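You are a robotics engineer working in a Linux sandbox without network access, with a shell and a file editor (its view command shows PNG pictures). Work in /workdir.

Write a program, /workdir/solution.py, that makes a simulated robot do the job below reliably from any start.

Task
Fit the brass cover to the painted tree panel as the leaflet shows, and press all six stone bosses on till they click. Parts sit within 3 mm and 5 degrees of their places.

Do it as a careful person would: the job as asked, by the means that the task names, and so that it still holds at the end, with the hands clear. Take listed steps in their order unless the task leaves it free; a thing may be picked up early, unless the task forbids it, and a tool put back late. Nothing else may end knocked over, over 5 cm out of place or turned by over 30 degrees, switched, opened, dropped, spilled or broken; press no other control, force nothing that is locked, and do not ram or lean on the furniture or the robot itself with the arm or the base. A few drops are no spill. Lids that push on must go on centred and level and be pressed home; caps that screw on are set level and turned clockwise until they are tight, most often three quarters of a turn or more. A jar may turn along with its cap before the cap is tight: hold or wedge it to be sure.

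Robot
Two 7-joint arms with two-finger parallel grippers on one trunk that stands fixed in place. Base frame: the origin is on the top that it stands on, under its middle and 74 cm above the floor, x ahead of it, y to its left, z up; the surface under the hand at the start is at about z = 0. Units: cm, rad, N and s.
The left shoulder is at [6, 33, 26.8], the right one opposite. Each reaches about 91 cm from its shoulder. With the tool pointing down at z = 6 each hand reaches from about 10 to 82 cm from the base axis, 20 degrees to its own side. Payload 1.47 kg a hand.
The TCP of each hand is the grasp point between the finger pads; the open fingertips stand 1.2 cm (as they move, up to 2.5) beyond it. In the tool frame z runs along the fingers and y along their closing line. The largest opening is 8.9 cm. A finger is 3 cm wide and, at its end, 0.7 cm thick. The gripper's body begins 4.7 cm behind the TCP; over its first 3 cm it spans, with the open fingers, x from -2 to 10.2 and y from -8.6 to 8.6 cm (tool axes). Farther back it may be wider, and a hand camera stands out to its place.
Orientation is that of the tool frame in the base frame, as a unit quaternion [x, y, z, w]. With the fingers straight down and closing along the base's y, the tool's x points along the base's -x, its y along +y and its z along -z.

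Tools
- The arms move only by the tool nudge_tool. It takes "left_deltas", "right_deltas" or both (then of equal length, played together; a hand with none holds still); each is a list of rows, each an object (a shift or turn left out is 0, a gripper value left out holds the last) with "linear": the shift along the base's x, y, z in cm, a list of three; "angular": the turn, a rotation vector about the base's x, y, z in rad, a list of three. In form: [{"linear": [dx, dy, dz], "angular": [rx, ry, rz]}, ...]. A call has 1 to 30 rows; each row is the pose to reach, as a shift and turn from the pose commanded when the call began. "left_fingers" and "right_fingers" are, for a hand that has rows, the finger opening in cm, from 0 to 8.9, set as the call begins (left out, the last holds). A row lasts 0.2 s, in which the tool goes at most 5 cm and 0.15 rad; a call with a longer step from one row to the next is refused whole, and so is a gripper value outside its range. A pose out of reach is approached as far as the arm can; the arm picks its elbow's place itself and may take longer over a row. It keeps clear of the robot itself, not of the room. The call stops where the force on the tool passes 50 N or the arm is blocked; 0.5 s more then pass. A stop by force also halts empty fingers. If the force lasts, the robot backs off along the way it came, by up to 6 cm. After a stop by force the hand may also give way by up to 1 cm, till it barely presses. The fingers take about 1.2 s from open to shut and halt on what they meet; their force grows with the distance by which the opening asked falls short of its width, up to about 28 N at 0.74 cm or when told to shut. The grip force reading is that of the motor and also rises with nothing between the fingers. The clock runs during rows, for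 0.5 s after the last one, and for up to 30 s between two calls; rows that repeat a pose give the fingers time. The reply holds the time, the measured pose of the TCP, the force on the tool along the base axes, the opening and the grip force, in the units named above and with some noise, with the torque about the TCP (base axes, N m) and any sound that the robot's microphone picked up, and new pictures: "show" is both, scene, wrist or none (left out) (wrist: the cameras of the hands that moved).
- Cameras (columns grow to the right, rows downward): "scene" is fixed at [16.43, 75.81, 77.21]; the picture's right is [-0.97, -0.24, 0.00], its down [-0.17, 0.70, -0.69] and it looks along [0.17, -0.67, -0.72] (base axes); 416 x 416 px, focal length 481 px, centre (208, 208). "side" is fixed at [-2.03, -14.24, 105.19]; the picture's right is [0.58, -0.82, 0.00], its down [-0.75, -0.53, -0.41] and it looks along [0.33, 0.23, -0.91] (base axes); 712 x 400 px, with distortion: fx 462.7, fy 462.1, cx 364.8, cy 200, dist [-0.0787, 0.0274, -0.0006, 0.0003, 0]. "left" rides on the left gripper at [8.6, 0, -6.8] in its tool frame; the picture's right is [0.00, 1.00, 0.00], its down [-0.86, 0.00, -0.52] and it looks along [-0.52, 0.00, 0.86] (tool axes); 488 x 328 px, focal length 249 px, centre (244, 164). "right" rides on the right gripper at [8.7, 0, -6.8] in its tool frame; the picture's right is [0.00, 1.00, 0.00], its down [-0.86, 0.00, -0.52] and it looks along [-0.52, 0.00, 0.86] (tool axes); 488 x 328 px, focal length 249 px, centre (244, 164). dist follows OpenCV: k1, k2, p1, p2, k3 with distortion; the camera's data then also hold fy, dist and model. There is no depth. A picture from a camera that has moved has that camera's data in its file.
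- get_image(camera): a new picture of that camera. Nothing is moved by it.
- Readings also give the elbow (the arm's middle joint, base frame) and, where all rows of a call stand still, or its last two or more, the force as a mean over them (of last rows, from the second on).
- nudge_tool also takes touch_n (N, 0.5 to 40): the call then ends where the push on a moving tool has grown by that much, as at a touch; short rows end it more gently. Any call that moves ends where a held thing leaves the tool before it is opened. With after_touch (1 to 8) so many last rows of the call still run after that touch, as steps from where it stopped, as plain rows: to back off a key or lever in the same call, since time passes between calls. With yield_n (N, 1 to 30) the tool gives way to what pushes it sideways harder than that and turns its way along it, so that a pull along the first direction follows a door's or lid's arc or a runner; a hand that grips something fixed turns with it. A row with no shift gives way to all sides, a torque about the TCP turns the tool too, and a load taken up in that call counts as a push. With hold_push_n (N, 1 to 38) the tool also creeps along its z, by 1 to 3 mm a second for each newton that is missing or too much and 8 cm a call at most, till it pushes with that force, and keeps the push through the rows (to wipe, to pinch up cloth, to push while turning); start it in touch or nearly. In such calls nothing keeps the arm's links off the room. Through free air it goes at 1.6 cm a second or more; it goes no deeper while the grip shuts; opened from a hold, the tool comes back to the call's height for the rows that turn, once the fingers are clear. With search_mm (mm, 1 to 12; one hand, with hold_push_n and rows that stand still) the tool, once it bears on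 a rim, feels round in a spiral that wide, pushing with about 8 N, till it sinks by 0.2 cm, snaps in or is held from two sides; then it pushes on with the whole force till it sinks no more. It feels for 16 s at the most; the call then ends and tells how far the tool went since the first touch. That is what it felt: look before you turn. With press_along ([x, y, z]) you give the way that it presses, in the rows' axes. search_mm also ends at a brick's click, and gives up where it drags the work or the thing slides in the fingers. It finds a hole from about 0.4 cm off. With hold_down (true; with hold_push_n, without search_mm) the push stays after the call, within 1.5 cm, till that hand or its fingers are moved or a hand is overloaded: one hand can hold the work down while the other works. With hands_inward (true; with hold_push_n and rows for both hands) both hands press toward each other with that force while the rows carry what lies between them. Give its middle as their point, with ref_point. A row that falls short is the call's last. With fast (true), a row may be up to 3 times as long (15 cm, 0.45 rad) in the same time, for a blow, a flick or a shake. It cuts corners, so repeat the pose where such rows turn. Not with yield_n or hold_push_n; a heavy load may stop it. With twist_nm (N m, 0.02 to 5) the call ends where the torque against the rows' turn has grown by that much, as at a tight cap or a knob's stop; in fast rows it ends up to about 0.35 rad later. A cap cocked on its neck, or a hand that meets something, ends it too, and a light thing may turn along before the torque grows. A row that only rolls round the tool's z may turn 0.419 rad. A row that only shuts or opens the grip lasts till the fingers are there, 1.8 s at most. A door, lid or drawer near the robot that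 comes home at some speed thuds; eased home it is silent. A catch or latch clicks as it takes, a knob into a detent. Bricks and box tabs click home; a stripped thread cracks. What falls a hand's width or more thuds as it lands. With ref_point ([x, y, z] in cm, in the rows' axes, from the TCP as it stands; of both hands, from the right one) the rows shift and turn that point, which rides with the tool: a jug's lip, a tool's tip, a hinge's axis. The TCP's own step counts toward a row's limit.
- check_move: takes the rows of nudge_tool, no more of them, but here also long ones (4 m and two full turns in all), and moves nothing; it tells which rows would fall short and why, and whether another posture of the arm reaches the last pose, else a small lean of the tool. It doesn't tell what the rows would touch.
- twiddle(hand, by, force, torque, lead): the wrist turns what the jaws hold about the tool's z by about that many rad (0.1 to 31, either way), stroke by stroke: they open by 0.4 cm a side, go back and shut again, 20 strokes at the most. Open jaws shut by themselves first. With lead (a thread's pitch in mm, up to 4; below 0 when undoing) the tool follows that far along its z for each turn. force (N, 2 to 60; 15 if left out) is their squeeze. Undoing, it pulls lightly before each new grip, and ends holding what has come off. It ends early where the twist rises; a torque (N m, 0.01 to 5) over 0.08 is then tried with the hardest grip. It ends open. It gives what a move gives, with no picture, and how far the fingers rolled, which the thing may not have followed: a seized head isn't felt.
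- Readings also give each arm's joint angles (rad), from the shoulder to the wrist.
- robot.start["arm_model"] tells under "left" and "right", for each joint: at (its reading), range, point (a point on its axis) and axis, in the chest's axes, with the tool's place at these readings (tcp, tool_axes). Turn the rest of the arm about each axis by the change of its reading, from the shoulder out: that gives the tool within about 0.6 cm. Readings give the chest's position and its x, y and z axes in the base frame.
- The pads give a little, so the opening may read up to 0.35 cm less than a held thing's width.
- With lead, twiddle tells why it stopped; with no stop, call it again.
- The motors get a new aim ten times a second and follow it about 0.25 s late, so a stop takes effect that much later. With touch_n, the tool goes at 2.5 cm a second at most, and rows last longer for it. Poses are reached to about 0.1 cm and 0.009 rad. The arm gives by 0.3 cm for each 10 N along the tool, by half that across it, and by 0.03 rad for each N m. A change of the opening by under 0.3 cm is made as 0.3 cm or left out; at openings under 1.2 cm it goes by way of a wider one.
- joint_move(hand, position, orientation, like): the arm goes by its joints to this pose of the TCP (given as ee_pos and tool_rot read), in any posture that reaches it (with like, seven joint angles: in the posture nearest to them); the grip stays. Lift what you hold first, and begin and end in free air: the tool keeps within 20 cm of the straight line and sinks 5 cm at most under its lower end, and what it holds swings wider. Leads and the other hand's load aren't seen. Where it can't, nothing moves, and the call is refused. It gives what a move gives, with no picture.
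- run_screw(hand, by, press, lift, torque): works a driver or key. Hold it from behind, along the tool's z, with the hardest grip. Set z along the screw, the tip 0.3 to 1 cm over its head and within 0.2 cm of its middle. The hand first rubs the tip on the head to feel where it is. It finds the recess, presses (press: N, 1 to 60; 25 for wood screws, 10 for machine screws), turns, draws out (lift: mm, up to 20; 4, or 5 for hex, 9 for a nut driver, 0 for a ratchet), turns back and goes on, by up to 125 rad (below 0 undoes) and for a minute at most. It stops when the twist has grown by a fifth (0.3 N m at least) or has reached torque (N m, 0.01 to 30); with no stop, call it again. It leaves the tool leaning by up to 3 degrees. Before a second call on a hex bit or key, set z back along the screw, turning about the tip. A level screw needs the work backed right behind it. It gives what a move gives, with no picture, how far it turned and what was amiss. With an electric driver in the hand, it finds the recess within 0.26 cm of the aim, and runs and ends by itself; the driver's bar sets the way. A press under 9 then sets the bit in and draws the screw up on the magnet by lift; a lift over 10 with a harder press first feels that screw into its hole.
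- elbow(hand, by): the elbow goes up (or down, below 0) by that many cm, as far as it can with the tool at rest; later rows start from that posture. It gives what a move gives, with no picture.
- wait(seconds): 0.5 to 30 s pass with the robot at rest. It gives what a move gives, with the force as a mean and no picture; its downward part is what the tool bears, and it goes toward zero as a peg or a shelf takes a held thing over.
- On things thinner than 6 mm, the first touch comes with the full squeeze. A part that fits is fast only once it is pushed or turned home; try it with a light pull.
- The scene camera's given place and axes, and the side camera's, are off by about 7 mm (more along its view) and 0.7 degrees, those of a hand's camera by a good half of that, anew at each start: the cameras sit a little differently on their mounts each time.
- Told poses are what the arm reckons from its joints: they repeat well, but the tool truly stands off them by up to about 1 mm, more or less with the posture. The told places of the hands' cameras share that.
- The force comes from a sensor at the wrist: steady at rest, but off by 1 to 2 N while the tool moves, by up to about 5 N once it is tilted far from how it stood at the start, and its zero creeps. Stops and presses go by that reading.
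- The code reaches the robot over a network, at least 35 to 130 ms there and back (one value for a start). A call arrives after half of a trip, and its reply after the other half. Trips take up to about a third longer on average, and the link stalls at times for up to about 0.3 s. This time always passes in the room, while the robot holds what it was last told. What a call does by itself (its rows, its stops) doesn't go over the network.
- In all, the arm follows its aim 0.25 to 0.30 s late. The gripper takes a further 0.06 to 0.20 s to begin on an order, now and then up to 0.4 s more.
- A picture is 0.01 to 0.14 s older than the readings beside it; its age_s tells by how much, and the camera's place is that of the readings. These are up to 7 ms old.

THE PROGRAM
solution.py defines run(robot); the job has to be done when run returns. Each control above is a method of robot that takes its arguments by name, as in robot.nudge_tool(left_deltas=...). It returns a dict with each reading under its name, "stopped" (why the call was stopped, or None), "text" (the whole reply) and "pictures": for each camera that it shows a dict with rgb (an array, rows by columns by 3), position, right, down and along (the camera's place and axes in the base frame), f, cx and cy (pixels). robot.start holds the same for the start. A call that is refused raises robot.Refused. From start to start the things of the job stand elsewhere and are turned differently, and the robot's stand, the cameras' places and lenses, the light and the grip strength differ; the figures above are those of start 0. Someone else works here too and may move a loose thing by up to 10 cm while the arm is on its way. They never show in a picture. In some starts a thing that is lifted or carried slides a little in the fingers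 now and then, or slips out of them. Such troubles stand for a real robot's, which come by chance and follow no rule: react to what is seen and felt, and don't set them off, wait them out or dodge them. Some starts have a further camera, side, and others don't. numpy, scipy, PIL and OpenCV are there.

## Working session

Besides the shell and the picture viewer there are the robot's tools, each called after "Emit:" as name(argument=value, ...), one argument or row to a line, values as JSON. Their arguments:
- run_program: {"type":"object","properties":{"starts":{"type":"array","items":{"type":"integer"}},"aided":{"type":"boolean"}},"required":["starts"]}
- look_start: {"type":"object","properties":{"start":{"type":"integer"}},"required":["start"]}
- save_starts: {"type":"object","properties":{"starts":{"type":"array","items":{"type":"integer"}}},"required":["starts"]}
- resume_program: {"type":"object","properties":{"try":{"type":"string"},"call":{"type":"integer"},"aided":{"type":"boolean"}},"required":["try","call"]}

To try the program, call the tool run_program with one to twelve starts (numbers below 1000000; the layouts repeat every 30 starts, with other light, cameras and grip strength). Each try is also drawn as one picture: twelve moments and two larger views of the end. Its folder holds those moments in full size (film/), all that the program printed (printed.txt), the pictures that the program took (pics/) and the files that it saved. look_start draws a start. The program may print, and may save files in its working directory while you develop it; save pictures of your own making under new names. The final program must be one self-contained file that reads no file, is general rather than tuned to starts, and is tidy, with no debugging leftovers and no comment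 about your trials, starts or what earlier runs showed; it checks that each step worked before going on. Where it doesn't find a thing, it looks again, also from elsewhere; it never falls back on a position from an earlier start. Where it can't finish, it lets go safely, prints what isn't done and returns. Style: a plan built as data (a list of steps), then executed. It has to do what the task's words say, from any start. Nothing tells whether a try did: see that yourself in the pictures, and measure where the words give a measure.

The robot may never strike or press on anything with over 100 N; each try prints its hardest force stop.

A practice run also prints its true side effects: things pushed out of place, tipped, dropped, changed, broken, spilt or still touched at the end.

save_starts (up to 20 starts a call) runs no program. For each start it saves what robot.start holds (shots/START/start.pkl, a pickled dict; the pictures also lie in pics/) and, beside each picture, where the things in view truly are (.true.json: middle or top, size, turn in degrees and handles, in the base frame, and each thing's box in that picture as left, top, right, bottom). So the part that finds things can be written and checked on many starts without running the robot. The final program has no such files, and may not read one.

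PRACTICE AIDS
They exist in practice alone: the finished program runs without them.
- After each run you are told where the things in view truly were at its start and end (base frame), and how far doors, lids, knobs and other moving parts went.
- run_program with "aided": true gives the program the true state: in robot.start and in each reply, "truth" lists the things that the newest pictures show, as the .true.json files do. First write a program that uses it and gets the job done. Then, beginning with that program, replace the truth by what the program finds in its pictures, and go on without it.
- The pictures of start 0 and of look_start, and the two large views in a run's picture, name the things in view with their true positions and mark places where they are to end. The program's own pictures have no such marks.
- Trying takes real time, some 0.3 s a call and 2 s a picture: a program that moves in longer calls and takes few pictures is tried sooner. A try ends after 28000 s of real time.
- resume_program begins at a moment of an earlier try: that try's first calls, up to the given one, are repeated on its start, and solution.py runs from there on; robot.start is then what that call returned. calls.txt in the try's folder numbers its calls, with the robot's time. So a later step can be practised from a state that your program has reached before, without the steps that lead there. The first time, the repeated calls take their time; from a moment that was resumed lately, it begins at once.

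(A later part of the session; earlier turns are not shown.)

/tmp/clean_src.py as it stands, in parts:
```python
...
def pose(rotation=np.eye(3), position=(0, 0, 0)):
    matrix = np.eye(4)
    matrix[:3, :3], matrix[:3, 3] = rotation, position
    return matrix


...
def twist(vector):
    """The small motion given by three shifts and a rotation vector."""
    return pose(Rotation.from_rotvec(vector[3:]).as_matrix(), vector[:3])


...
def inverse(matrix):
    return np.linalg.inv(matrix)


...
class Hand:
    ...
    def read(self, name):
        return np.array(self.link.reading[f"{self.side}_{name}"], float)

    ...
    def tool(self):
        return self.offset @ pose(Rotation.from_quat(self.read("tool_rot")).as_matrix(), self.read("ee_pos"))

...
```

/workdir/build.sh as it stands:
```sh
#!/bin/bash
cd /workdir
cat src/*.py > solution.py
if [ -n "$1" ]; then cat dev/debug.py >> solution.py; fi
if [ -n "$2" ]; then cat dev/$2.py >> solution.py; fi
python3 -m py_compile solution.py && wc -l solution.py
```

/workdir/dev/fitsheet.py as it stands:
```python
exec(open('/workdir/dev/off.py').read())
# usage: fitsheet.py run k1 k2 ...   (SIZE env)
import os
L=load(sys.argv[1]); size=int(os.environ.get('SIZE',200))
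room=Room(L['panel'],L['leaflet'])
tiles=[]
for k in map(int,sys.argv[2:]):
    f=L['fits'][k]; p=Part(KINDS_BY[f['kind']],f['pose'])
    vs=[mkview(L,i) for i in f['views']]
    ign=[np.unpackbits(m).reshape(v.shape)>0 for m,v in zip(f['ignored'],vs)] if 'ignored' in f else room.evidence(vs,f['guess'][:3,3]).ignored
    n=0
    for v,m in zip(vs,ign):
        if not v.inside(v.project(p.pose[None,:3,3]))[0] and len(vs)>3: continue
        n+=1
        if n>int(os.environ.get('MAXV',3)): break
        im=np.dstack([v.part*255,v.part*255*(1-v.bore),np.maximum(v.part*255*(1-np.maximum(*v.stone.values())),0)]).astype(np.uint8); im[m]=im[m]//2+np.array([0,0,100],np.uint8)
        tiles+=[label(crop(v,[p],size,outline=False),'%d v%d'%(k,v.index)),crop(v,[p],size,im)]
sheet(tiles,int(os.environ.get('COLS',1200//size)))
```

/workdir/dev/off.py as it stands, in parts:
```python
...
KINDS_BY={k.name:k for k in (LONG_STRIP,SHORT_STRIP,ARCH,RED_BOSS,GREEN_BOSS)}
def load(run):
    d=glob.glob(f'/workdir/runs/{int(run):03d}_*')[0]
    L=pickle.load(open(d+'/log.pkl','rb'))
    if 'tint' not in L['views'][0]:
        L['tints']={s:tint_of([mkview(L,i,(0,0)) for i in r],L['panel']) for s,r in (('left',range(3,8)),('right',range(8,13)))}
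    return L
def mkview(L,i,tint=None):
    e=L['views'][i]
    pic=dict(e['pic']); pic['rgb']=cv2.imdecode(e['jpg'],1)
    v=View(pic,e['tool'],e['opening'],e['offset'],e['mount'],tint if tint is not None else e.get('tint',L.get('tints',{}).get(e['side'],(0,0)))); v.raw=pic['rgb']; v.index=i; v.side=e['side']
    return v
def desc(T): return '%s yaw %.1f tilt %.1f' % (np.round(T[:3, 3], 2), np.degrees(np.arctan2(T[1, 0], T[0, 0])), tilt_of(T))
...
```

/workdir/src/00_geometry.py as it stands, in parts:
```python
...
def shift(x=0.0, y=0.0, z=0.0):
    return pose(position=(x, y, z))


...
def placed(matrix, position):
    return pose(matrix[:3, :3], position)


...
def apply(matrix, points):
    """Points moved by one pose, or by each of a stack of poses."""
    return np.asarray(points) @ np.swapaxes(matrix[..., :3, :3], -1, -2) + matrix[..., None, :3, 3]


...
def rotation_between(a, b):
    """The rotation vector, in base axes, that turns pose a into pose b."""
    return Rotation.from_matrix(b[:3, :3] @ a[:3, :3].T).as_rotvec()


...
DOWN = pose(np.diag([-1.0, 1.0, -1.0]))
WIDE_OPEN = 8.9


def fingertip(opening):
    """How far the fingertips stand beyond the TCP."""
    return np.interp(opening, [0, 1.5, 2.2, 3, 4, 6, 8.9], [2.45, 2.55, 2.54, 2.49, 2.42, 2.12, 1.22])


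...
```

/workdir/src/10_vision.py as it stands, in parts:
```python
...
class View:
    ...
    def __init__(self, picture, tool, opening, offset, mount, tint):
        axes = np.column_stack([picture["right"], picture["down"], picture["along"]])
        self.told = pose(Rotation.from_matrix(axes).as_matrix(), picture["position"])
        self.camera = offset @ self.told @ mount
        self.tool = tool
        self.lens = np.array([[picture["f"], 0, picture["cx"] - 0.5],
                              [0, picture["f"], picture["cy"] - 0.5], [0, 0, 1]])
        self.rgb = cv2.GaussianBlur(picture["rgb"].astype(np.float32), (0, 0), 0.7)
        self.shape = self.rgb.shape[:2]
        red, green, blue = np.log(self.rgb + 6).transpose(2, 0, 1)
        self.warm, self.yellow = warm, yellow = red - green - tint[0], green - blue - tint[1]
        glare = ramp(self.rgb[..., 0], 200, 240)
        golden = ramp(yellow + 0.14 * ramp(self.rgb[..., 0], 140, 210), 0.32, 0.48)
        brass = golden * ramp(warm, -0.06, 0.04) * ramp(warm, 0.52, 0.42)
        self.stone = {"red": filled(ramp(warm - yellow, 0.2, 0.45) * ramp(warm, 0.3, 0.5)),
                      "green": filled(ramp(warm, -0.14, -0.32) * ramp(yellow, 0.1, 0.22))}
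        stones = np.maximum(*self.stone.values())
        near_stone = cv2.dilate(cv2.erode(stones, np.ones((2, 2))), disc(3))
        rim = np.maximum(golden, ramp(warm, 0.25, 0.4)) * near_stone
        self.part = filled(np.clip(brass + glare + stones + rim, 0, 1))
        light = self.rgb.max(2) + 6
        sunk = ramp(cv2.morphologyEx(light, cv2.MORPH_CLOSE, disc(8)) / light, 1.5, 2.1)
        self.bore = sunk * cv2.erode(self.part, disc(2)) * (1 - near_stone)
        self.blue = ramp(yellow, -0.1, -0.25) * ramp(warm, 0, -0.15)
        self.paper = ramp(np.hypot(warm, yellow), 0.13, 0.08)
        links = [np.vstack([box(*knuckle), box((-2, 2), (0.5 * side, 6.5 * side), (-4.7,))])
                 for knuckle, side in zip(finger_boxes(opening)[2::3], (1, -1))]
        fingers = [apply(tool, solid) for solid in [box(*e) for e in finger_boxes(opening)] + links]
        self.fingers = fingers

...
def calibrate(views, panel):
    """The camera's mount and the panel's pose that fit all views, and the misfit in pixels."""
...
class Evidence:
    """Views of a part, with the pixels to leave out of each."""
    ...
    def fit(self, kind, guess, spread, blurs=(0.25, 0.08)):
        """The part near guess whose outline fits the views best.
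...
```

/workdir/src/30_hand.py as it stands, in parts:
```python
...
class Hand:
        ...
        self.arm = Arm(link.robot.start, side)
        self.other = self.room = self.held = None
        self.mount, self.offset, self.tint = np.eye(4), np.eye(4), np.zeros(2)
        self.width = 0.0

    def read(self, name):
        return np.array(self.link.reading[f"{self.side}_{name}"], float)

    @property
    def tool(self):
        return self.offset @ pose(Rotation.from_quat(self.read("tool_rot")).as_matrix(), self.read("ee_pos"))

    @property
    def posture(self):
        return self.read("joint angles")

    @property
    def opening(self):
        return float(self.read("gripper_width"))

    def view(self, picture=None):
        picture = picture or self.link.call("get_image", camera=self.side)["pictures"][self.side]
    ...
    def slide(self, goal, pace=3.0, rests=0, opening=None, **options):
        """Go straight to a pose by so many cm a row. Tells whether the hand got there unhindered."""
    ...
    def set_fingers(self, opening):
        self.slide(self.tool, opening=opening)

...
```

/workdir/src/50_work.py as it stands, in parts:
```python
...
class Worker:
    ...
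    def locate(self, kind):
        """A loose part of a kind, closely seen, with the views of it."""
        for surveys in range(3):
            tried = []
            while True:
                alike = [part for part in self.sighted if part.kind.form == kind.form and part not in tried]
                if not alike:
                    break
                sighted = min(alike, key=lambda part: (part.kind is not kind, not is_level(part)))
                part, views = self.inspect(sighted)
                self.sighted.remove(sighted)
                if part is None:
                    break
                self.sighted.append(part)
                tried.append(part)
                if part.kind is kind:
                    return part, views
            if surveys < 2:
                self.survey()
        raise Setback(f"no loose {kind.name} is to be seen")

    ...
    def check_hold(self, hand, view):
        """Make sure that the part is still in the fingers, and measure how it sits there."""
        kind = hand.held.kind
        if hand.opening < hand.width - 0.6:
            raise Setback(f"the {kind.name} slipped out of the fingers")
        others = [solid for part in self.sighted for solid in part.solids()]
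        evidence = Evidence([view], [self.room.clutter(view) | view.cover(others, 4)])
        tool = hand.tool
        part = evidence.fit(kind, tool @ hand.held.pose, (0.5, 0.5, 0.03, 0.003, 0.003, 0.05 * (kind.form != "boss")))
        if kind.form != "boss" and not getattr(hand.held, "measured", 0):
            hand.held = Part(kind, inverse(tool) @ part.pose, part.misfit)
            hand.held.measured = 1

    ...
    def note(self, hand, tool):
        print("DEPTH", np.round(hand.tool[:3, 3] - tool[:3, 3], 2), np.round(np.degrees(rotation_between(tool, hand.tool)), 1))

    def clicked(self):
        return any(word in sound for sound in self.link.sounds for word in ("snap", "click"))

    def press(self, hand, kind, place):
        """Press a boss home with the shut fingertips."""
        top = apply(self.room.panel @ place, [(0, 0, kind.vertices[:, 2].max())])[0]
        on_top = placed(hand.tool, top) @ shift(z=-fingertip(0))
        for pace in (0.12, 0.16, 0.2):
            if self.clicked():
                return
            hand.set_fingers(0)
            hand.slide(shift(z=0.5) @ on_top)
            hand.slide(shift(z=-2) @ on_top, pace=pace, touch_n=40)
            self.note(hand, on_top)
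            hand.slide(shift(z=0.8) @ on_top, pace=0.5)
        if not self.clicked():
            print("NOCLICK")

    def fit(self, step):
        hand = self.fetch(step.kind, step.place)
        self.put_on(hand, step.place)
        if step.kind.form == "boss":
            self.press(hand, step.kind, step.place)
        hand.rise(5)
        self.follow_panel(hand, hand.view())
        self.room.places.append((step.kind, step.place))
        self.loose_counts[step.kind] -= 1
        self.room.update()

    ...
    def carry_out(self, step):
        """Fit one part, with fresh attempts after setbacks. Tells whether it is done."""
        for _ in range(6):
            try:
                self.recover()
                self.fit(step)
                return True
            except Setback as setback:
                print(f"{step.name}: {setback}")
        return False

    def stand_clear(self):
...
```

```bash
cd /workdir && grep -E "touch_n': 40|search_mm" runs/009_start10/printed.txt | cut -c1-300; echo;  grep -E "touch_n': 40|search_mm" runs/009_start25/printed.txt | cut -c1-300
```

```text
   .58 t97 nudge l {'search_mm': 3, 'hold_push_n': 10} -> [34.09, -17.05, 6.34] F[-0.6, -0.3, 1.3] w2.41 the left tool went since the first touch: [-0.05, -0.35, -0.04] | stopped in row 3 (left hand): it sank and bears again, or is held from
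   .82 t149 nudge r {'search_mm': 3, 'hold_push_n': 10} -> [34.13, -2.98, 6.29] F[2.5, 0.0, 4.9] w2.41 the right tool went since the first touch: [0.11, 0.06, -0.13]
   .106 t192 nudge r {'search_mm': 3, 'hold_push_n': 10} -> [44.85, -10.0, 6.46] F[0.6, -0.1, -0.7] w2.41 the right tool went since the first touch: [-0.14, -0.14, -0.53] | stopped in row 3 (right hand): it sank and bears again, or is held fro
   .129 t226 nudge r {'search_mm': 3, 'hold_push_n': 10} -> [27.04, -9.95, 6.48] F[-0.5, 0.1, 1.6] w2.41 the right tool went since the first touch: [-0.15, -0.1, -1.3] | stopped in row 3 (right hand): it sank and bears again, or is held fro
   .154 t264 nudge l {'search_mm': 3, 'hold_push_n': 10} -> [44.54, -2.82, 7.88] F[0.3, -1.0, 0.8] w2.28 the left tool went since the first touch: [-0.31, 0.1, 0.01] | stopped in row 3 (left hand): it sank and bears again, or is held from
   .160 t275 nudge l {'touch_n': 40} -> [45.02, -3.06, 9.15] F[-10.8, 9.5, 34.5] w0.00 
   .190 t319 nudge l {'touch_n': 40} -> [44.93, -16.87, 9.16] F[-10.1, 11.9, 31.1] w0.00 
   .213 t353 nudge l {'search_mm': 3, 'hold_push_n': 10} -> [26.83, -3.05, 7.83] F[-0.3, -0.2, 0.8] w2.28 the left tool went since the first touch: [-0.34, -0.01, 0.01] | stopped in row 3 (left hand): it sank and bears again, or is held from
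   .219 t363 nudge l {'touch_n': 40} -> [27.15, -2.89, 9.17] F[0.2, 0.1, 1.9] w0.00 heard: snap | stopped in row 22 (left hand): the force on the tool changed by as muc
   .247 t402 nudge l {'touch_n': 40} -> [27.15, -17.08, 9.15] F[-6.5, 13.3, 36.1] w0.00 
   .296 t473 nudge l {'search_mm': 3, 'hold_push_n': 10} -> [37.49, -6.25, 7.8] F[-0.1, 0.2, 1.9] w1.88 the left tool went since the first touch: [-0.28, 0.0, -0.75] | stopped in row 3 (left hand): it sank and bears again, or is held from
   .302 t483 nudge l {'touch_n': 40} -> [37.87, -6.42, 9.16] F[-9.8, 12.2, 36.2] w0.00 
   .325 t519 nudge l {'search_mm': 3, 'hold_push_n': 10} -> [37.39, -13.29, 7.86] F[0.0, 0.3, 0.8] w1.88 the left tool went since the first touch: [-0.33, 0.22, -0.02] | stopped in row 3 (left hand): it sank and bears again, or is held from
   .331 t529 nudge l {'touch_n': 40} -> [37.9, -13.61, 9.21] F[-8.8, 13.7, 34.8] w0.00 

   .58 t90 nudge l {'search_mm': 3, 'hold_push_n': 10} -> [29.04, -11.78, 6.54] F[-0.5, 0.2, 1.3] w2.40 the left tool went since the first touch: [-0.26, -0.13, -2.12] | stopped in row 3 (left hand): it sank and bears again, or is held from
   .120 t184 nudge l {'search_mm': 3, 'hold_push_n': 10} -> [28.98, 1.99, 6.37] F[-0.6, 0.6, 1.9] w2.40 the left tool went since the first touch: [-0.32, -0.1, -2.14] | stopped in row 3 (left hand): it sank and bears again, or is held from
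   .143 t223 nudge r {'search_mm': 3, 'hold_push_n': 10} -> [39.77, -5.06, 6.4] F[0.8, -0.1, 0.8] w2.40 the right tool went since the first touch: [0.05, -0.18, -0.57] | stopped in row 3 (right hand): it sank and bears again, or is held fro
   .195 t300 nudge l {'search_mm': 3, 'hold_push_n': 10} -> [39.28, 2.45, 7.89] F[-1.1, 0.6, 1.3] w2.27 the left tool went since the first touch: [-0.02, 0.03, -0.47] | stopped in row 3 (left hand): it sank and bears again, or is held from
   .201 t310 nudge l {'touch_n': 40} -> [39.92, 1.87, 9.29] F[-0.3, 0.2, 2.4] w0.00 stopped in row 21 (left hand): the force on the tool changed by as muc
   .205 t317 nudge l {'touch_n': 40} -> [39.95, 1.89, 9.3] F[-0.3, 0.1, 2.7] w0.00 stopped in row 17 (left hand): the force on the tool changed by as muc
   .209 t322 nudge l {'touch_n': 40} -> [39.99, 1.91, 9.29] F[0.0, 0.0, 2.8] w0.00 stopped in row 13 (left hand): the force on the tool changed by as muc
   .256 t387 nudge r {'touch_n': 40} -> [39.94, -11.95, 9.12] F[-1.4, -0.9, 3.5] w0.00 heard: snap | stopped in row 21 (right hand): the force on the tool changed by as mu
   .285 t428 nudge r {'touch_n': 40} -> [22.26, 2.03, 9.25] F[-0.3, -0.1, 3.6] w0.00 stopped in row 19 (right hand): the force on the tool changed by as mu
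   .289 t434 nudge r {'touch_n': 40} -> [22.27, 2.12, 9.13] F[-0.4, -0.9, 1.6] w0.00 heard: snap | stopped in row 16 (right hand): the force on the tool changed by as mu
   .413 t612 nudge l {'touch_n': 40} -> [22.29, -11.94, 9.3] F[-0.7, 0.7, 3.3] w0.00 stopped in row 21 (left hand): the force on the tool changed by as muc
   .417 t618 nudge l {'touch_n': 40} -> [22.23, -12.07, 9.29] F[-0.1, 0.3, 3.0] w0.00 stopped in row 16 (left hand): the force on the tool changed by as muc
   .421 t624 nudge l {'touch_n': 40} -> [22.21, -11.87, 9.19] F[-0.4, 1.0, 1.9] w0.00 heard: snap | stopped in row 13 (left hand): the force on the tool changed by as muc
   .445 t672 nudge l {'search_mm': 3, 'hold_push_n': 10} -> [36.13, -4.86, 6.31] F[-6.2, 2.9, 7.5] w1.92 the left tool went since the first touch: [-0.15, 0.19, -0.06]
   .476 t711 nudge l {'touch_n': 40} -> [33.04, -1.48, 9.28] F[0.1, 0.2, 2.6] w0.00 stopped in row 21 (left hand): the force on the tool changed by as muc
   .480 t718 nudge l {'touch_n': 40} -> [32.98, -1.43, 9.29] F[-0.1, 0.6, 2.7] w0.00 stopped in row 16 (left hand): the force on the tool changed by as muc
   .484 t723 nudge l {'touch_n': 40} -> [33.05, -1.5, 9.29] F[0.2, -0.2, 2.0] w0.00 stopped in row 13 (left hand): the force on the tool changed by as muc
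   .512 t762 nudge l {'touch_n': 40} -> [32.98, -8.73, 9.28] F[0.0, -0.2, 2.5] w0.00 stopped in row 22 (left hand): the force on the tool changed by as muc
   .516 t769 nudge l {'touch_n': 40} -> [32.93, -8.59, 9.29] F[0.0, 0.3, 3.2] w0.00 stopped in row 16 (left hand): the force on the tool changed by as muc
   .520 t775 nudge l {'touch_n': 40} -> [32.97, -8.56, 9.31] F[-0.1, 0.7, 3.3] w0.00 stopped in row 13 (left hand): the force on the tool changed by as muc
```

```bash
cd /workdir && sed -i "s|d=glob.glob(f'/workdir/runs/{int(run):03d}_\*')\[0\]|r,_,st=str(run).partition('.'); d=glob.glob(f'/workdir/runs/{int(r):03d}_start{st or \"*\"}')[0]|" dev/off.py && SIZE=300 COLS=4 python3 dev/fitsheet.py 9.25 13 14 31 32 36 40 && python3 - <<'E'
import cv2
print(cv2.imread('/workdir/v.png').shape)
E
```

```text
(900, 1200, 3)
```

View /workdir/v.png

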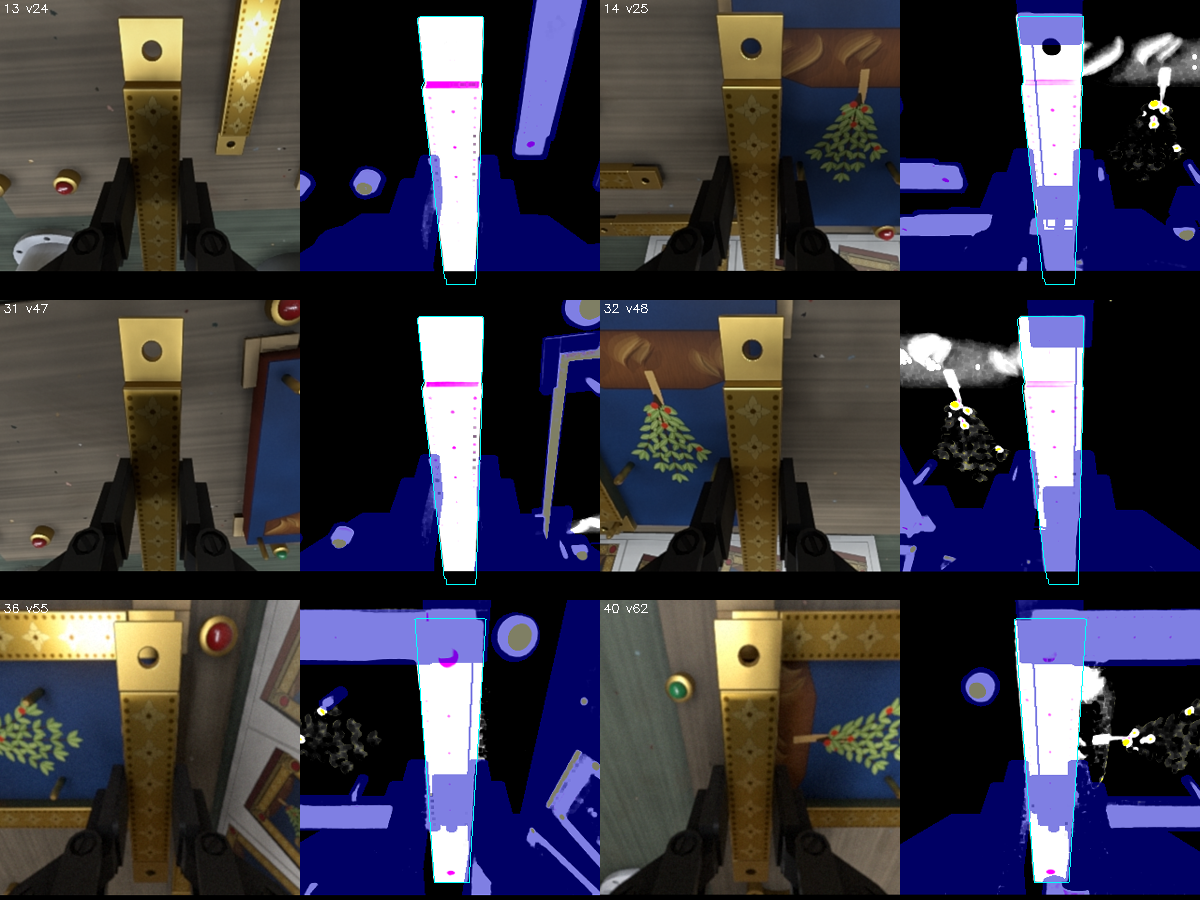

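```bash
cd /workdir && cat > /tmp/b.py <<'E'
exec(open('/workdir/dev/off.py').read())
L=load('9.25')
for i in range(20,34):
    v=mkview(L,i); e=L['views'][i]
    print(i,e['time'],np.round((inverse(e['tool'])@e['offset']@v.told)[:3,3],3), {k:x for k,x in e['pic'].items() if k=='age_s'})
E
python3 /tmp/b.py; sed -n '/^STEP right long/,/^STEP left long/p' runs/009_start25/printed.txt | cut -c1-200; head -30 runs/009_start25/calls.txt | cut -c1-200
```

```text
20 53.3 [ 8.62 -0.16 -6.74] {'age_s': 0.098}
21 64.5 [ 8.66 -0.2  -6.73] {'age_s': 0.116}
22 66.9 [ 8.65 -0.17 -6.74] {'age_s': 0.105}
23 69.4 [ 8.77 -0.13 -6.75] {'age_s': 0.095}
24 76.5 [ 8.79 -0.12 -6.71] {'age_s': 0.098}
25 80.3 [ 8.52  0.12 -6.72] {'age_s': 0.105}
26 89.7 [ 8.53  0.08 -6.76] {'age_s': 0.101}
27 94.0 [ 8.54  0.11 -6.73] {'age_s': 0.108}
28 98.5 [ 8.68 -0.2  -6.74] {'age_s': 0.106}
29 99.8 [ 8.69 -0.18 -6.72] {'age_s': 0.089}
30 102.8 [ 8.79 -0.12 -6.72] {'age_s': 0.093}
31 109.9 [ 8.77 -0.12 -6.71] {'age_s': 0.094}
32 114.6 [ 8.7   0.01 -6.92] {'age_s': 0.114}
33 116.1 [ 8.74 -0.04 -6.91] {'age_s': 0.091}
STEP right long strip t53
   .42 t64 joint l  -> [35.62, 20.93, 19.06] F[-0.1, 0.0, 0.0] w8.90 
   .44 t67 joint l  -> [22.02, 8.96, 18.98] F[-0.1, 0.0, 0.2] w8.90 
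 REC#11 long brass strip [21, 22] [27.04 17.1   1.8 ] yaw 176.2 tilt 0.0 misfit 0.008 gain 1.16 [(0.995), (0.952), (0.735), (0.71), (0.84), (0.842), (0.628), (0.647), 'pattern 0.047'] 0.4s
PICK left long brass strip tool [28.83 16.98  4.03] yaw -3.8 tilt 180.0 held [-1.8   0.    2.23] yaw 180.0 tilt 180.0 open 4.2 cost 1.4
   .46 t69 joint l  -> [28.9, 16.99, 10.25] F[-0.2, 0.2, 0.1] w8.90 
 JUDGE#12 long brass strip [23] misfit 0.006 gain 0.96
   .48 t71 nudge l {'left_fingers': 4.2} -> [28.73, 17.01, 6.48] F[-0.1, 0.1, 0.1] w4.16 
   .49 t73 nudge l {'touch_n': 6} -> [28.89, 16.94, 4.06] F[-0.3, 0.0, 0.1] w4.16 
   .50 t75 nudge l {'left_fingers': 0.0} -> [28.89, 16.94, 4.05] F[-0.2, 0.0, 0.1] w2.40 
   .51 t76 nudge l  -> [28.84, 16.97, 10.94] F[-0.1, 0.0, -0.7] w2.40 
 FIT#13 long brass strip [24] [27.02 17.19  8.68] yaw 176.4 tilt 0.1 moved [-0.04 -0.1  -0.02] [0.  0.1 0.3] misfit 0.003 gain 0.97
   .53 t80 joint l  -> [29.27, -11.75, 10.85] F[0.3, -0.1, -0.7] w2.40 
 FIT#14 long brass strip [25] [ 31.5  -11.64   8.61] yaw -0.4 tilt 0.2 moved [0.41 0.22 0.02] [ 0.   0.2 -0.2] misfit 0.030 gain 0.52
 PANEL v25 [31.07 -4.88  0.  ] yaw -0.1 tilt 0.0 (array([ 0.02,  0.05, -0.01, -0.01]), '0.01 0.80')
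   .55 t82 nudge l  -> [29.18, -11.67, 9.57] F[-0.3, 0.0, -0.9] w2.40 
   .56 t83 nudge l  -> [29.34, -11.65, 8.99] F[-0.1, -0.1, 0.0] w2.40 
   .57 t85 nudge l {'touch_n': 7} -> [29.31, -11.67, 8.7] F[-0.4, 0.0, 0.7] w2.40 stopped in row 7 (left hand): the force on the tool changed by as much
DEPTH [ 0.07 -0.    2.24] [-0.1 -0.7  0.2]
   .58 t90 nudge l {'search_mm': 3, 'hold_push_n': 10} -> [29.04, -11.78, 6.54] F[-0.5, 0.2, 1.3] w2.40 the left tool went since the first touch: [-0.26, -0.13, -2.12] | stopped in row 3 (left hand): 
DEPTH [-0.2  -0.11  0.08] [-0.4  0.7  0.7]
   .60 t91 nudge l {'left_fingers': 3.2} -> [29.05, -11.78, 6.52] F[-0.2, -0.1, 0.2] w3.20 
   .61 t92 nudge l  -> [29.09, -11.81, 9.04] F[0.1, -0.2, 0.1] w3.23 
   .62 t94 nudge l  -> [29.08, -11.76, 14.09] F[0.1, 0.3, -0.4] w3.20 
 PANEL v27 [31.05 -4.83  0.  ] yaw -0.0 tilt 0.0 (array([-0.01,  0.05,  0.05, -0.  ]), '0.01 0.84')
STEP left long strip t94
1 3.6 s joint_move
2 8.9 s joint_move
3 8.9 s get_image
4 12.0 s joint_move
5 12.1 s get_image
6 13.5 s joint_move
7 13.6 s get_image
8 15.5 s joint_move
9 15.5 s get_image
10 17.2 s joint_move
11 17.3 s get_image
12 19.0 s joint_move
13 19.1 s get_image
14 22.9 s joint_move
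15 25.2 s joint_move
16 25.3 s get_image
17 27.0 s joint_move
18 27.0 s get_image
19 28.6 s joint_move
20 28.7 s get_image
21 30.3 s joint_move
22 30.4 s get_image
23 32.2 s joint_move
24 32.2 s get_image
25 34.7 s joint_move
26 34.8 s get_image
27 36.4 s joint_move
28 36.5 s get_image
29 39.5 s joint_move
30 39.5 s get_image
```

```bash
cd /workdir && cat > /tmp/b.py <<'E'
exec(open('/workdir/dev/off.py').read())
for run in ('9.25','9.10','8'):
  L=load(run)
  for side in ('left','right'):
    T=[];C=[]
    for e in L['views']:
        if e['side']!=side: continue
        p=e['pic']; T.append(inverse(e['offset'])@e['tool']); C.append(pose(Rotation.from_matrix(np.column_stack([p['right'],p['down'],p['along']])).as_matrix(),p['position']))
    M0=inverse(T[0])@C[0]
    def res(x):
        out=[]
        for t,c in zip(T,C):
            d=inverse(c)@twist(x[:6])@t@M0@twist(x[6:])
            out.append(np.r_[c[:3,:3]@d[:3,3],20*Rotation.from_matrix(d[:3,:3]).as_rotvec()])
        return np.ravel(out)
    r=least_squares(res,np.zeros(12))
    np.set_printoptions(precision=4)
    print(run,side,len(T),r.x[:6],(M0@twist(r.x[6:]))[:3,3],'rms',res(r.x).reshape(-1,6).std(0))
  # calibration both ways
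  for side,rng in (('left',range(3,8)),('right',range(8,13))):
    vs=[mkview(L,i) for i in rng]
    m,p,e=calibrate(vs,L['panel']); print('  told cam',side,m[:3,3],p[:2,3],e)
    M0=inverse(vs[0].tool)@vs[0].told
    for v in vs: v.told=v.tool@M0
    m,p,e=calibrate(vs,L['panel']); print('  by tool ',side,(M0@m)[:3,3],p[:2,3],e)
E
python3 /tmp/b.py
```

```text
9.25 left 109 [ 0.1413  0.107  -0.0714 -0.0008 -0.0006 -0.0001] [ 8.6574 -0.0045 -6.7743] rms [0.0176 0.0206 0.0217 0.0185 0.0199 0.0153]
9.25 right 49 [ 0.0384  0.0238  0.0988 -0.0007 -0.0005  0.0001] [ 8.6583 -0.0009 -6.7776] rms [0.0189 0.0197 0.0216 0.0185 0.0199 0.0161]
  told cam left [ 0.6841 -0.431  -0.2152] [31.0469 -4.9289] 0.18060989599011903
  by tool  left [ 9.1299  0.7107 -6.6874] [30.9031 -4.9987] 0.11867411895525762
  told cam right [ 0.2933  0.2537 -0.2785] [30.9722 -5.0636] 0.21562272144002156
  by tool  right [ 8.5741  0.2454 -7.2768] [30.9218 -5.0595] 0.1568770471072585
9.10 left 73 [ 0.0626  0.1676 -0.0295  0.0003  0.0002 -0.0002] [ 8.618   0.0007 -6.7048] rms [0.0215 0.023  0.0246 0.0225 0.0221 0.0202]
9.10 right 32 [-0.0058  0.0542  0.1612  0.0001  0.0004  0.0002] [ 8.658   0.0033 -6.7516] rms [0.0131 0.0149 0.0179 0.0213 0.016  0.0187]
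  told cam left [ 0.0436 -0.1883 -1.1195] [35.9416 -9.81  ] 0.12275623249837116
  by tool  left [ 9.3352  0.0684 -7.5493] [35.8913 -9.9763] 0.20525228499010897
  told cam right [-0.0507 -0.1056 -0.2654] [35.9251 -9.8841] 0.12592067202794738
  by tool  right [ 8.8641 -0.1231 -7.099 ] [35.9379 -9.9422] 0.1176508192003018
8 left 81 [ 0.0623  0.1653 -0.0684  0.0003  0.0004  0.0001] [ 8.6212  0.008  -6.7565] rms [0.0193 0.0253 0.0187 0.0184 0.0199 0.0174]
8 right 35 [-0.0058  0.048   0.2476  0.0002  0.0004  0.0004] [ 8.6542  0.0102 -6.6663] rms [0.0218 0.0209 0.0213 0.0195 0.0193 0.0178]
  told cam left [ 0.0645 -0.1788 -1.1324] [35.9474 -9.7978] 0.1294455049312614
  by tool  left [ 9.3891  0.0908 -7.5188] [35.8858 -9.9731] 0.18463051098825942
  told cam right [-0.0708 -0.0923 -0.2674] [35.9239 -9.891 ] 0.13709910066715666
  by tool  right [ 8.8843 -0.0709 -7.0709] [35.9421 -9.9629] 0.1579614143598259
```

```bash
cd /workdir && python3 - <<'E'
p='src/10_vision.py'
s=open(p).read()
s=s.replace('''        self.told = pose(Rotation.from_matrix(axes).as_matrix(), picture["position"])
        self.camera = offset @ self.told @ mount
''','''        self.told = pose(offset[:3, :3] @ Rotation.from_matrix(axes).as_matrix(), apply(tool, [CAMERA_PLACE])[0])
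        self.camera = self.told @ mount
''')
open(p,'w').write(s)
p='src/00_geometry.py'
s=open(p).read()
s=s.replace("WIDE_OPEN = 8.9\n","WIDE_OPEN = 8.9\nCAMERA_PLACE = (8.65, 0, -6.8)\n")
open(p,'w').write(s)
E
cat > /tmp/b.py <<'E'
exec(open('/workdir/dev/off.py').read())
np.set_printoptions(precision=3)
for run in ('9.25','9.10','8','7','6'):
  L=load(run)
  if run=='9.25': print(L['views'][5]['pic'], L['views'][5]['tool'])
  for side,rng in (('left',range(3,8)),('right',range(8,13))):
    vs=[mkview(L,i) for i in rng]
    m,p,e=calibrate(vs,L['panel']); print(run,side,m[:3,3],np.degrees(rotation_between(np.eye(4),m)),p[:2,3],np.degrees(np.arctan2(p[1,0],p[0,0])).round(2),round(e,3))
E
python3 /tmp/b.py
```

```text
{'position': array([41.37, -4.34, 23.44]), 'right': array([-0.001, -1.   , -0.002]), 'down': array([-0.855,  0.   ,  0.518]), 'along': array([-0.518,  0.002, -0.855]), 'f': 248.6, 'cx': 244.0, 'cy': 164.0, 'age_s': 0.098} [[ 1.    -0.002 -0.002 32.58 ]
 [-0.002 -1.     0.004 -4.43 ]
 [-0.002 -0.004 -1.    16.74 ]
 [ 0.     0.     0.     1.   ]]
9.25 left [ 0.692 -0.498 -0.152] [-0.303 -0.302 -0.293] [30.927 -5.059] -0.02 0.166
9.25 right [ 0.262  0.344 -0.375] [ 0.419 -0.289 -0.037] [30.954 -5.107] -0.17 0.182
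9.10 left [ 0.072 -0.234 -0.998] [-0.478  0.288  0.077] [35.871 -9.959] 0.18 0.143
9.10 right [-0.107 -0.001 -0.362] [ 0.375 -0.054 -0.11 ] [35.918 -9.941] -0.07 0.131
8 left [ 0.042 -0.253 -0.994] [-0.472  0.369  0.082] [35.869 -9.974] 0.24 0.187
8 right [-0.131 -0.036 -0.346] [ 0.313  0.068 -0.407] [35.917 -9.935] 0.27 0.214
7 left [ 0.063 -0.23  -1.006] [-0.458  0.327  0.006] [35.885 -9.967] 0.27 0.147
7 right [-0.099 -0.078 -0.345] [ 0.232 -0.065 -0.214] [35.923 -9.931] 0.02 0.13
6 left [-0.319 -0.001  0.614] [-0.129 -0.025  0.006] [35.872  0.015] -0.02 0.135
6 right [ 0.022 -0.181  0.189] [0.002 0.56  0.463] [35.874 -0.028] -0.24 0.223
```

```bash
cd /workdir && cat > /tmp/b.py <<'E'
exec(open('/workdir/dev/off.py').read())
np.set_printoptions(precision=2)
for run in ('9.25','9.10'):
  L=load(run); mounts={}
  for side,rng in (('left',range(3,8)),('right',range(8,13))):
    vs=[mkview(L,i) for i in rng]
    mounts[side]=calibrate(vs,L['panel'])[0]
  for k,f in enumerate(L['fits']):
    if f['how']!='fit': continue
    v=mkview(L,f['views'][0]); v.camera=v.told@mounts[v.side]
    kind=KINDS_BY[f['kind']]
    ign=np.unpackbits(f['ignored'][0]).reshape(v.shape)>0
    p=Evidence([v],[ign]).fit(kind,f['guess'],(0.5, 0.5, 0.03, 0.003, 0.003, 0.05 * (kind.form != "boss")))
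    print(run,k,v.side[0],kind.name[:10],desc(inverse(v.tool)@p.pose),'%.3f %.2f'%(p.misfit,p.gain/kind.area))
E
python3 /tmp/b.py
```

```text
9.25 13 l long brass [-1.94  0.03  2.27] yaw 179.7 tilt 179.9 0.003 0.97
9.25 14 l long brass [-2.05  0.02  2.24] yaw 179.9 tilt 179.7 0.030 0.52
9.25 31 l long brass [-1.91  0.03  2.23] yaw 179.7 tilt 179.9 0.004 0.97
9.25 32 l long brass [-1.99  0.09  2.23] yaw 179.2 tilt 179.8 0.018 0.59
9.25 35 r short bras [-0.13  0.11  2.23] yaw -0.1 tilt 180.0 0.002 0.98
9.25 36 r short bras [-0.08  0.12  2.2 ] yaw 0.1 tilt 179.9 0.004 0.58
9.25 39 r short bras [0.01 0.12 2.2 ] yaw -0.3 tilt 179.9 0.021 0.95
9.25 40 r short bras [0.04 0.14 2.1 ] yaw 0.1 tilt 179.5 0.034 0.59
9.25 43 l red stone  [0.68 0.   2.26] yaw 180.0 tilt 180.0 1.000 0.00
9.25 44 l red stone  [0.9  0.03 2.28] yaw 180.0 tilt 180.0 0.072 0.96
9.25 47 l red stone  [-0.11  0.02  2.27] yaw -15.0 tilt 180.0 0.036 1.23
9.25 50 r red stone  [-0.1   0.07  2.24] yaw 75.0 tilt 180.0 0.023 1.28
9.25 51 r red stone  [-0.    0.09  2.24] yaw 75.0 tilt 180.0 0.051 1.01
9.25 54 r red stone  [-0.03  0.03  2.22] yaw 75.0 tilt 180.0 0.026 1.27
9.25 55 r red stone  [0.06 0.07 2.22] yaw 75.0 tilt 180.0 0.051 0.73
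9.25 64 l red stone  [0.99 0.   2.38] yaw -142.6 tilt 45.1 1.000 0.00
9.25 65 l red stone  [ 1.16 -0.02  2.26] yaw -142.6 tilt 45.1 0.006 0.81
9.25 68 l red stone  [-0.89 -0.03  1.96] yaw 88.8 tilt 12.1 0.024 0.91
9.25 69 l red stone  [-0.9  -0.04  1.97] yaw 88.8 tilt 12.1 0.007 1.00
9.25 72 l red stone  [-1.08 -0.05  2.31] yaw -22.2 tilt 104.7 0.048 1.41
9.25 73 l red stone  [-1.07 -0.05  2.3 ] yaw -22.2 tilt 104.7 0.011 1.55
9.25 76 l red stone  [-0.   -0.03  2.31] yaw 60.0 tilt 180.0 0.068 1.11
9.25 77 l red stone  [ 0.12 -0.03  2.3 ] yaw 60.0 tilt 180.0 0.016 0.20
9.25 80 l brass arch [-0.    3.37  2.2 ] yaw -88.2 tilt 179.9 0.003 0.69
9.25 81 l brass arch [-0.08  3.41  2.24] yaw -87.1 tilt 179.9 0.021 0.59
9.25 84 l green ston [-0.15 -0.02  2.26] yaw -0.0 tilt 180.0 0.102 1.04
9.25 85 l green ston [-0.07 -0.14  2.24] yaw 0.0 tilt 180.0 1.000 0.06
9.25 88 l green ston [-0.15 -0.03  2.25] yaw 180.0 tilt 180.0 0.084 0.61
9.25 89 l green ston [ 0.   -0.05  2.27] yaw 180.0 tilt 180.0 0.106 0.96
9.10 13 l long brass [-1.67  0.04  2.2 ] yaw 179.8 tilt 179.9 0.004 0.98
9.10 14 l long brass [-1.69  0.01  2.19] yaw -179.9 tilt 179.9 0.018 0.55
9.10 17 r long brass [-1.95 -0.07  2.28] yaw 0.3 tilt 180.0 0.001 0.88
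9.10 18 r long brass [-2.11  0.04  2.28] yaw -0.7 tilt 179.9 0.027 0.56
9.10 21 r short bras [ 0.03 -0.08  2.22] yaw -179.8 tilt 179.8 0.006 0.93
9.10 22 r short bras [0.01 0.02 2.24] yaw -179.9 tilt 179.5 0.010 0.51
9.10 25 r short bras [-0.   -0.05  2.3 ] yaw -179.6 tilt 179.6 0.003 0.90
9.10 26 r short bras [ 0.15 -0.01  2.26] yaw -179.5 tilt 179.2 0.027 0.59
9.10 29 l red stone  [0.13 0.06 2.26] yaw -60.0 tilt 179.9 0.137 0.77
9.10 30 l red stone  [0.14 0.07 2.27] yaw -60.0 tilt 180.0 0.146 0.60
9.10 33 l red stone  [0.08 0.02 2.23] yaw -45.0 tilt 180.0 0.116 0.96
9.10 34 l red stone  [0.23 0.06 2.22] yaw -45.0 tilt 180.0 0.113 0.78
9.10 37 l red stone  [0.05 0.02 2.21] yaw -60.0 tilt 180.0 0.114 0.98
9.10 38 l red stone  [0.05 0.02 2.22] yaw -60.0 tilt 180.0 0.112 0.95
9.10 41 l red stone  [0.07 0.01 2.26] yaw 90.0 tilt 180.0 0.101 1.01
9.10 42 l red stone  [0.14 0.03 2.26] yaw 90.0 tilt 180.0 0.120 0.66
9.10 45 l brass arch [-0.03  3.38  2.24] yaw -90.0 tilt 179.8 0.007 0.65
9.10 46 l brass arch [-0.12  3.47  2.27] yaw -89.1 tilt 179.7 0.026 0.58
9.10 49 l green ston [ 0.17 -0.01  2.23] yaw -75.0 tilt 180.0 0.130 0.94
9.10 50 l green ston [ 0.09 -0.05  2.22] yaw -75.0 tilt 180.0 1.000 0.03
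9.10 53 l green ston [0.15 0.   2.3 ] yaw -60.0 tilt 180.0 0.156 0.87
9.10 54 l green ston [ 0.24 -0.02  2.3 ] yaw -60.0 tilt 180.0 0.158 0.85
```

```bash
cd /workdir
python3 - <<'E'
p='src/50_work.py'
s=open(p).read()
a=s.index("    def press(self, hand, kind, place):"); b=s.index("    def fit(self, step):")
s=s[:a]+'''    def press(self, hand, kind, place):
        """Press a boss with the shut fingertips, straight down and ever harder, till it clicks."""
        top = apply(self.room.panel @ place, [(0, 0, kind.vertices[:, 2].max())])[0]
        on_top = placed(hand.tool, top) @ shift(z=-fingertip(0))
        if self.clicked():
            return
        hand.set_fingers(0)
        hand.slide(shift(z=0.6) @ on_top, rests=2)
        unloaded, pushed = hand.force, -0.45 * Z
        for force in (15, 30, 40, 47, 55):
            move = (hand.force - unloaded - force * Z) * ARM_GIVE + pushed * (force == 15)
            pushed = pushed * (force > 15) + move
            hand.slide(shift(*move) @ hand.tool, pace=0.2, rests=2)
            self.note(hand, on_top)
            if self.clicked() or self.link.reading["stopped"]:
                break
        hand.slide(shift(*-pushed) @ hand.tool, pace=0.6)
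        if not self.clicked():
            print("NOCLICK")

'''+s[b:]
s=s.replace('''        if kind.form != "boss" and not getattr(hand.held, "measured", 0):
''','''        if part.misfit < 0.2 and not getattr(hand.held, "measured", 0):
''')
s=s.replace('''            except Setback as setback:
                print(f"{step.name}: {setback}")
''','''            except Setback as setback:
                print(f"{step.name}: {setback}")
                self.sighted = []
''')
s=s.replace('''        for surveys in range(3):
            tried = []
''','''        for surveys in range(4):
            tried = []
''').replace("if surveys < 2:","if surveys < 3:")
open(p,'w').write(s)
p='src/30_hand.py'
s=open(p).read()
s=s.replace('''    @property
    def opening(self):''','''    @property
    def force(self):
        return self.read("wrist_force")

    @property
    def opening(self):''')
open(p,'w').write(s)
p='src/00_geometry.py'
s=open(p).read()
s=s.replace("WIDE_OPEN = 8.9\n","WIDE_OPEN = 8.9\nARM_GIVE = np.array([0.015, 0.015, 0.03])\n")
open(p,'w').write(s)
E
./build.sh dev
```

```text
1609 solution.py
```

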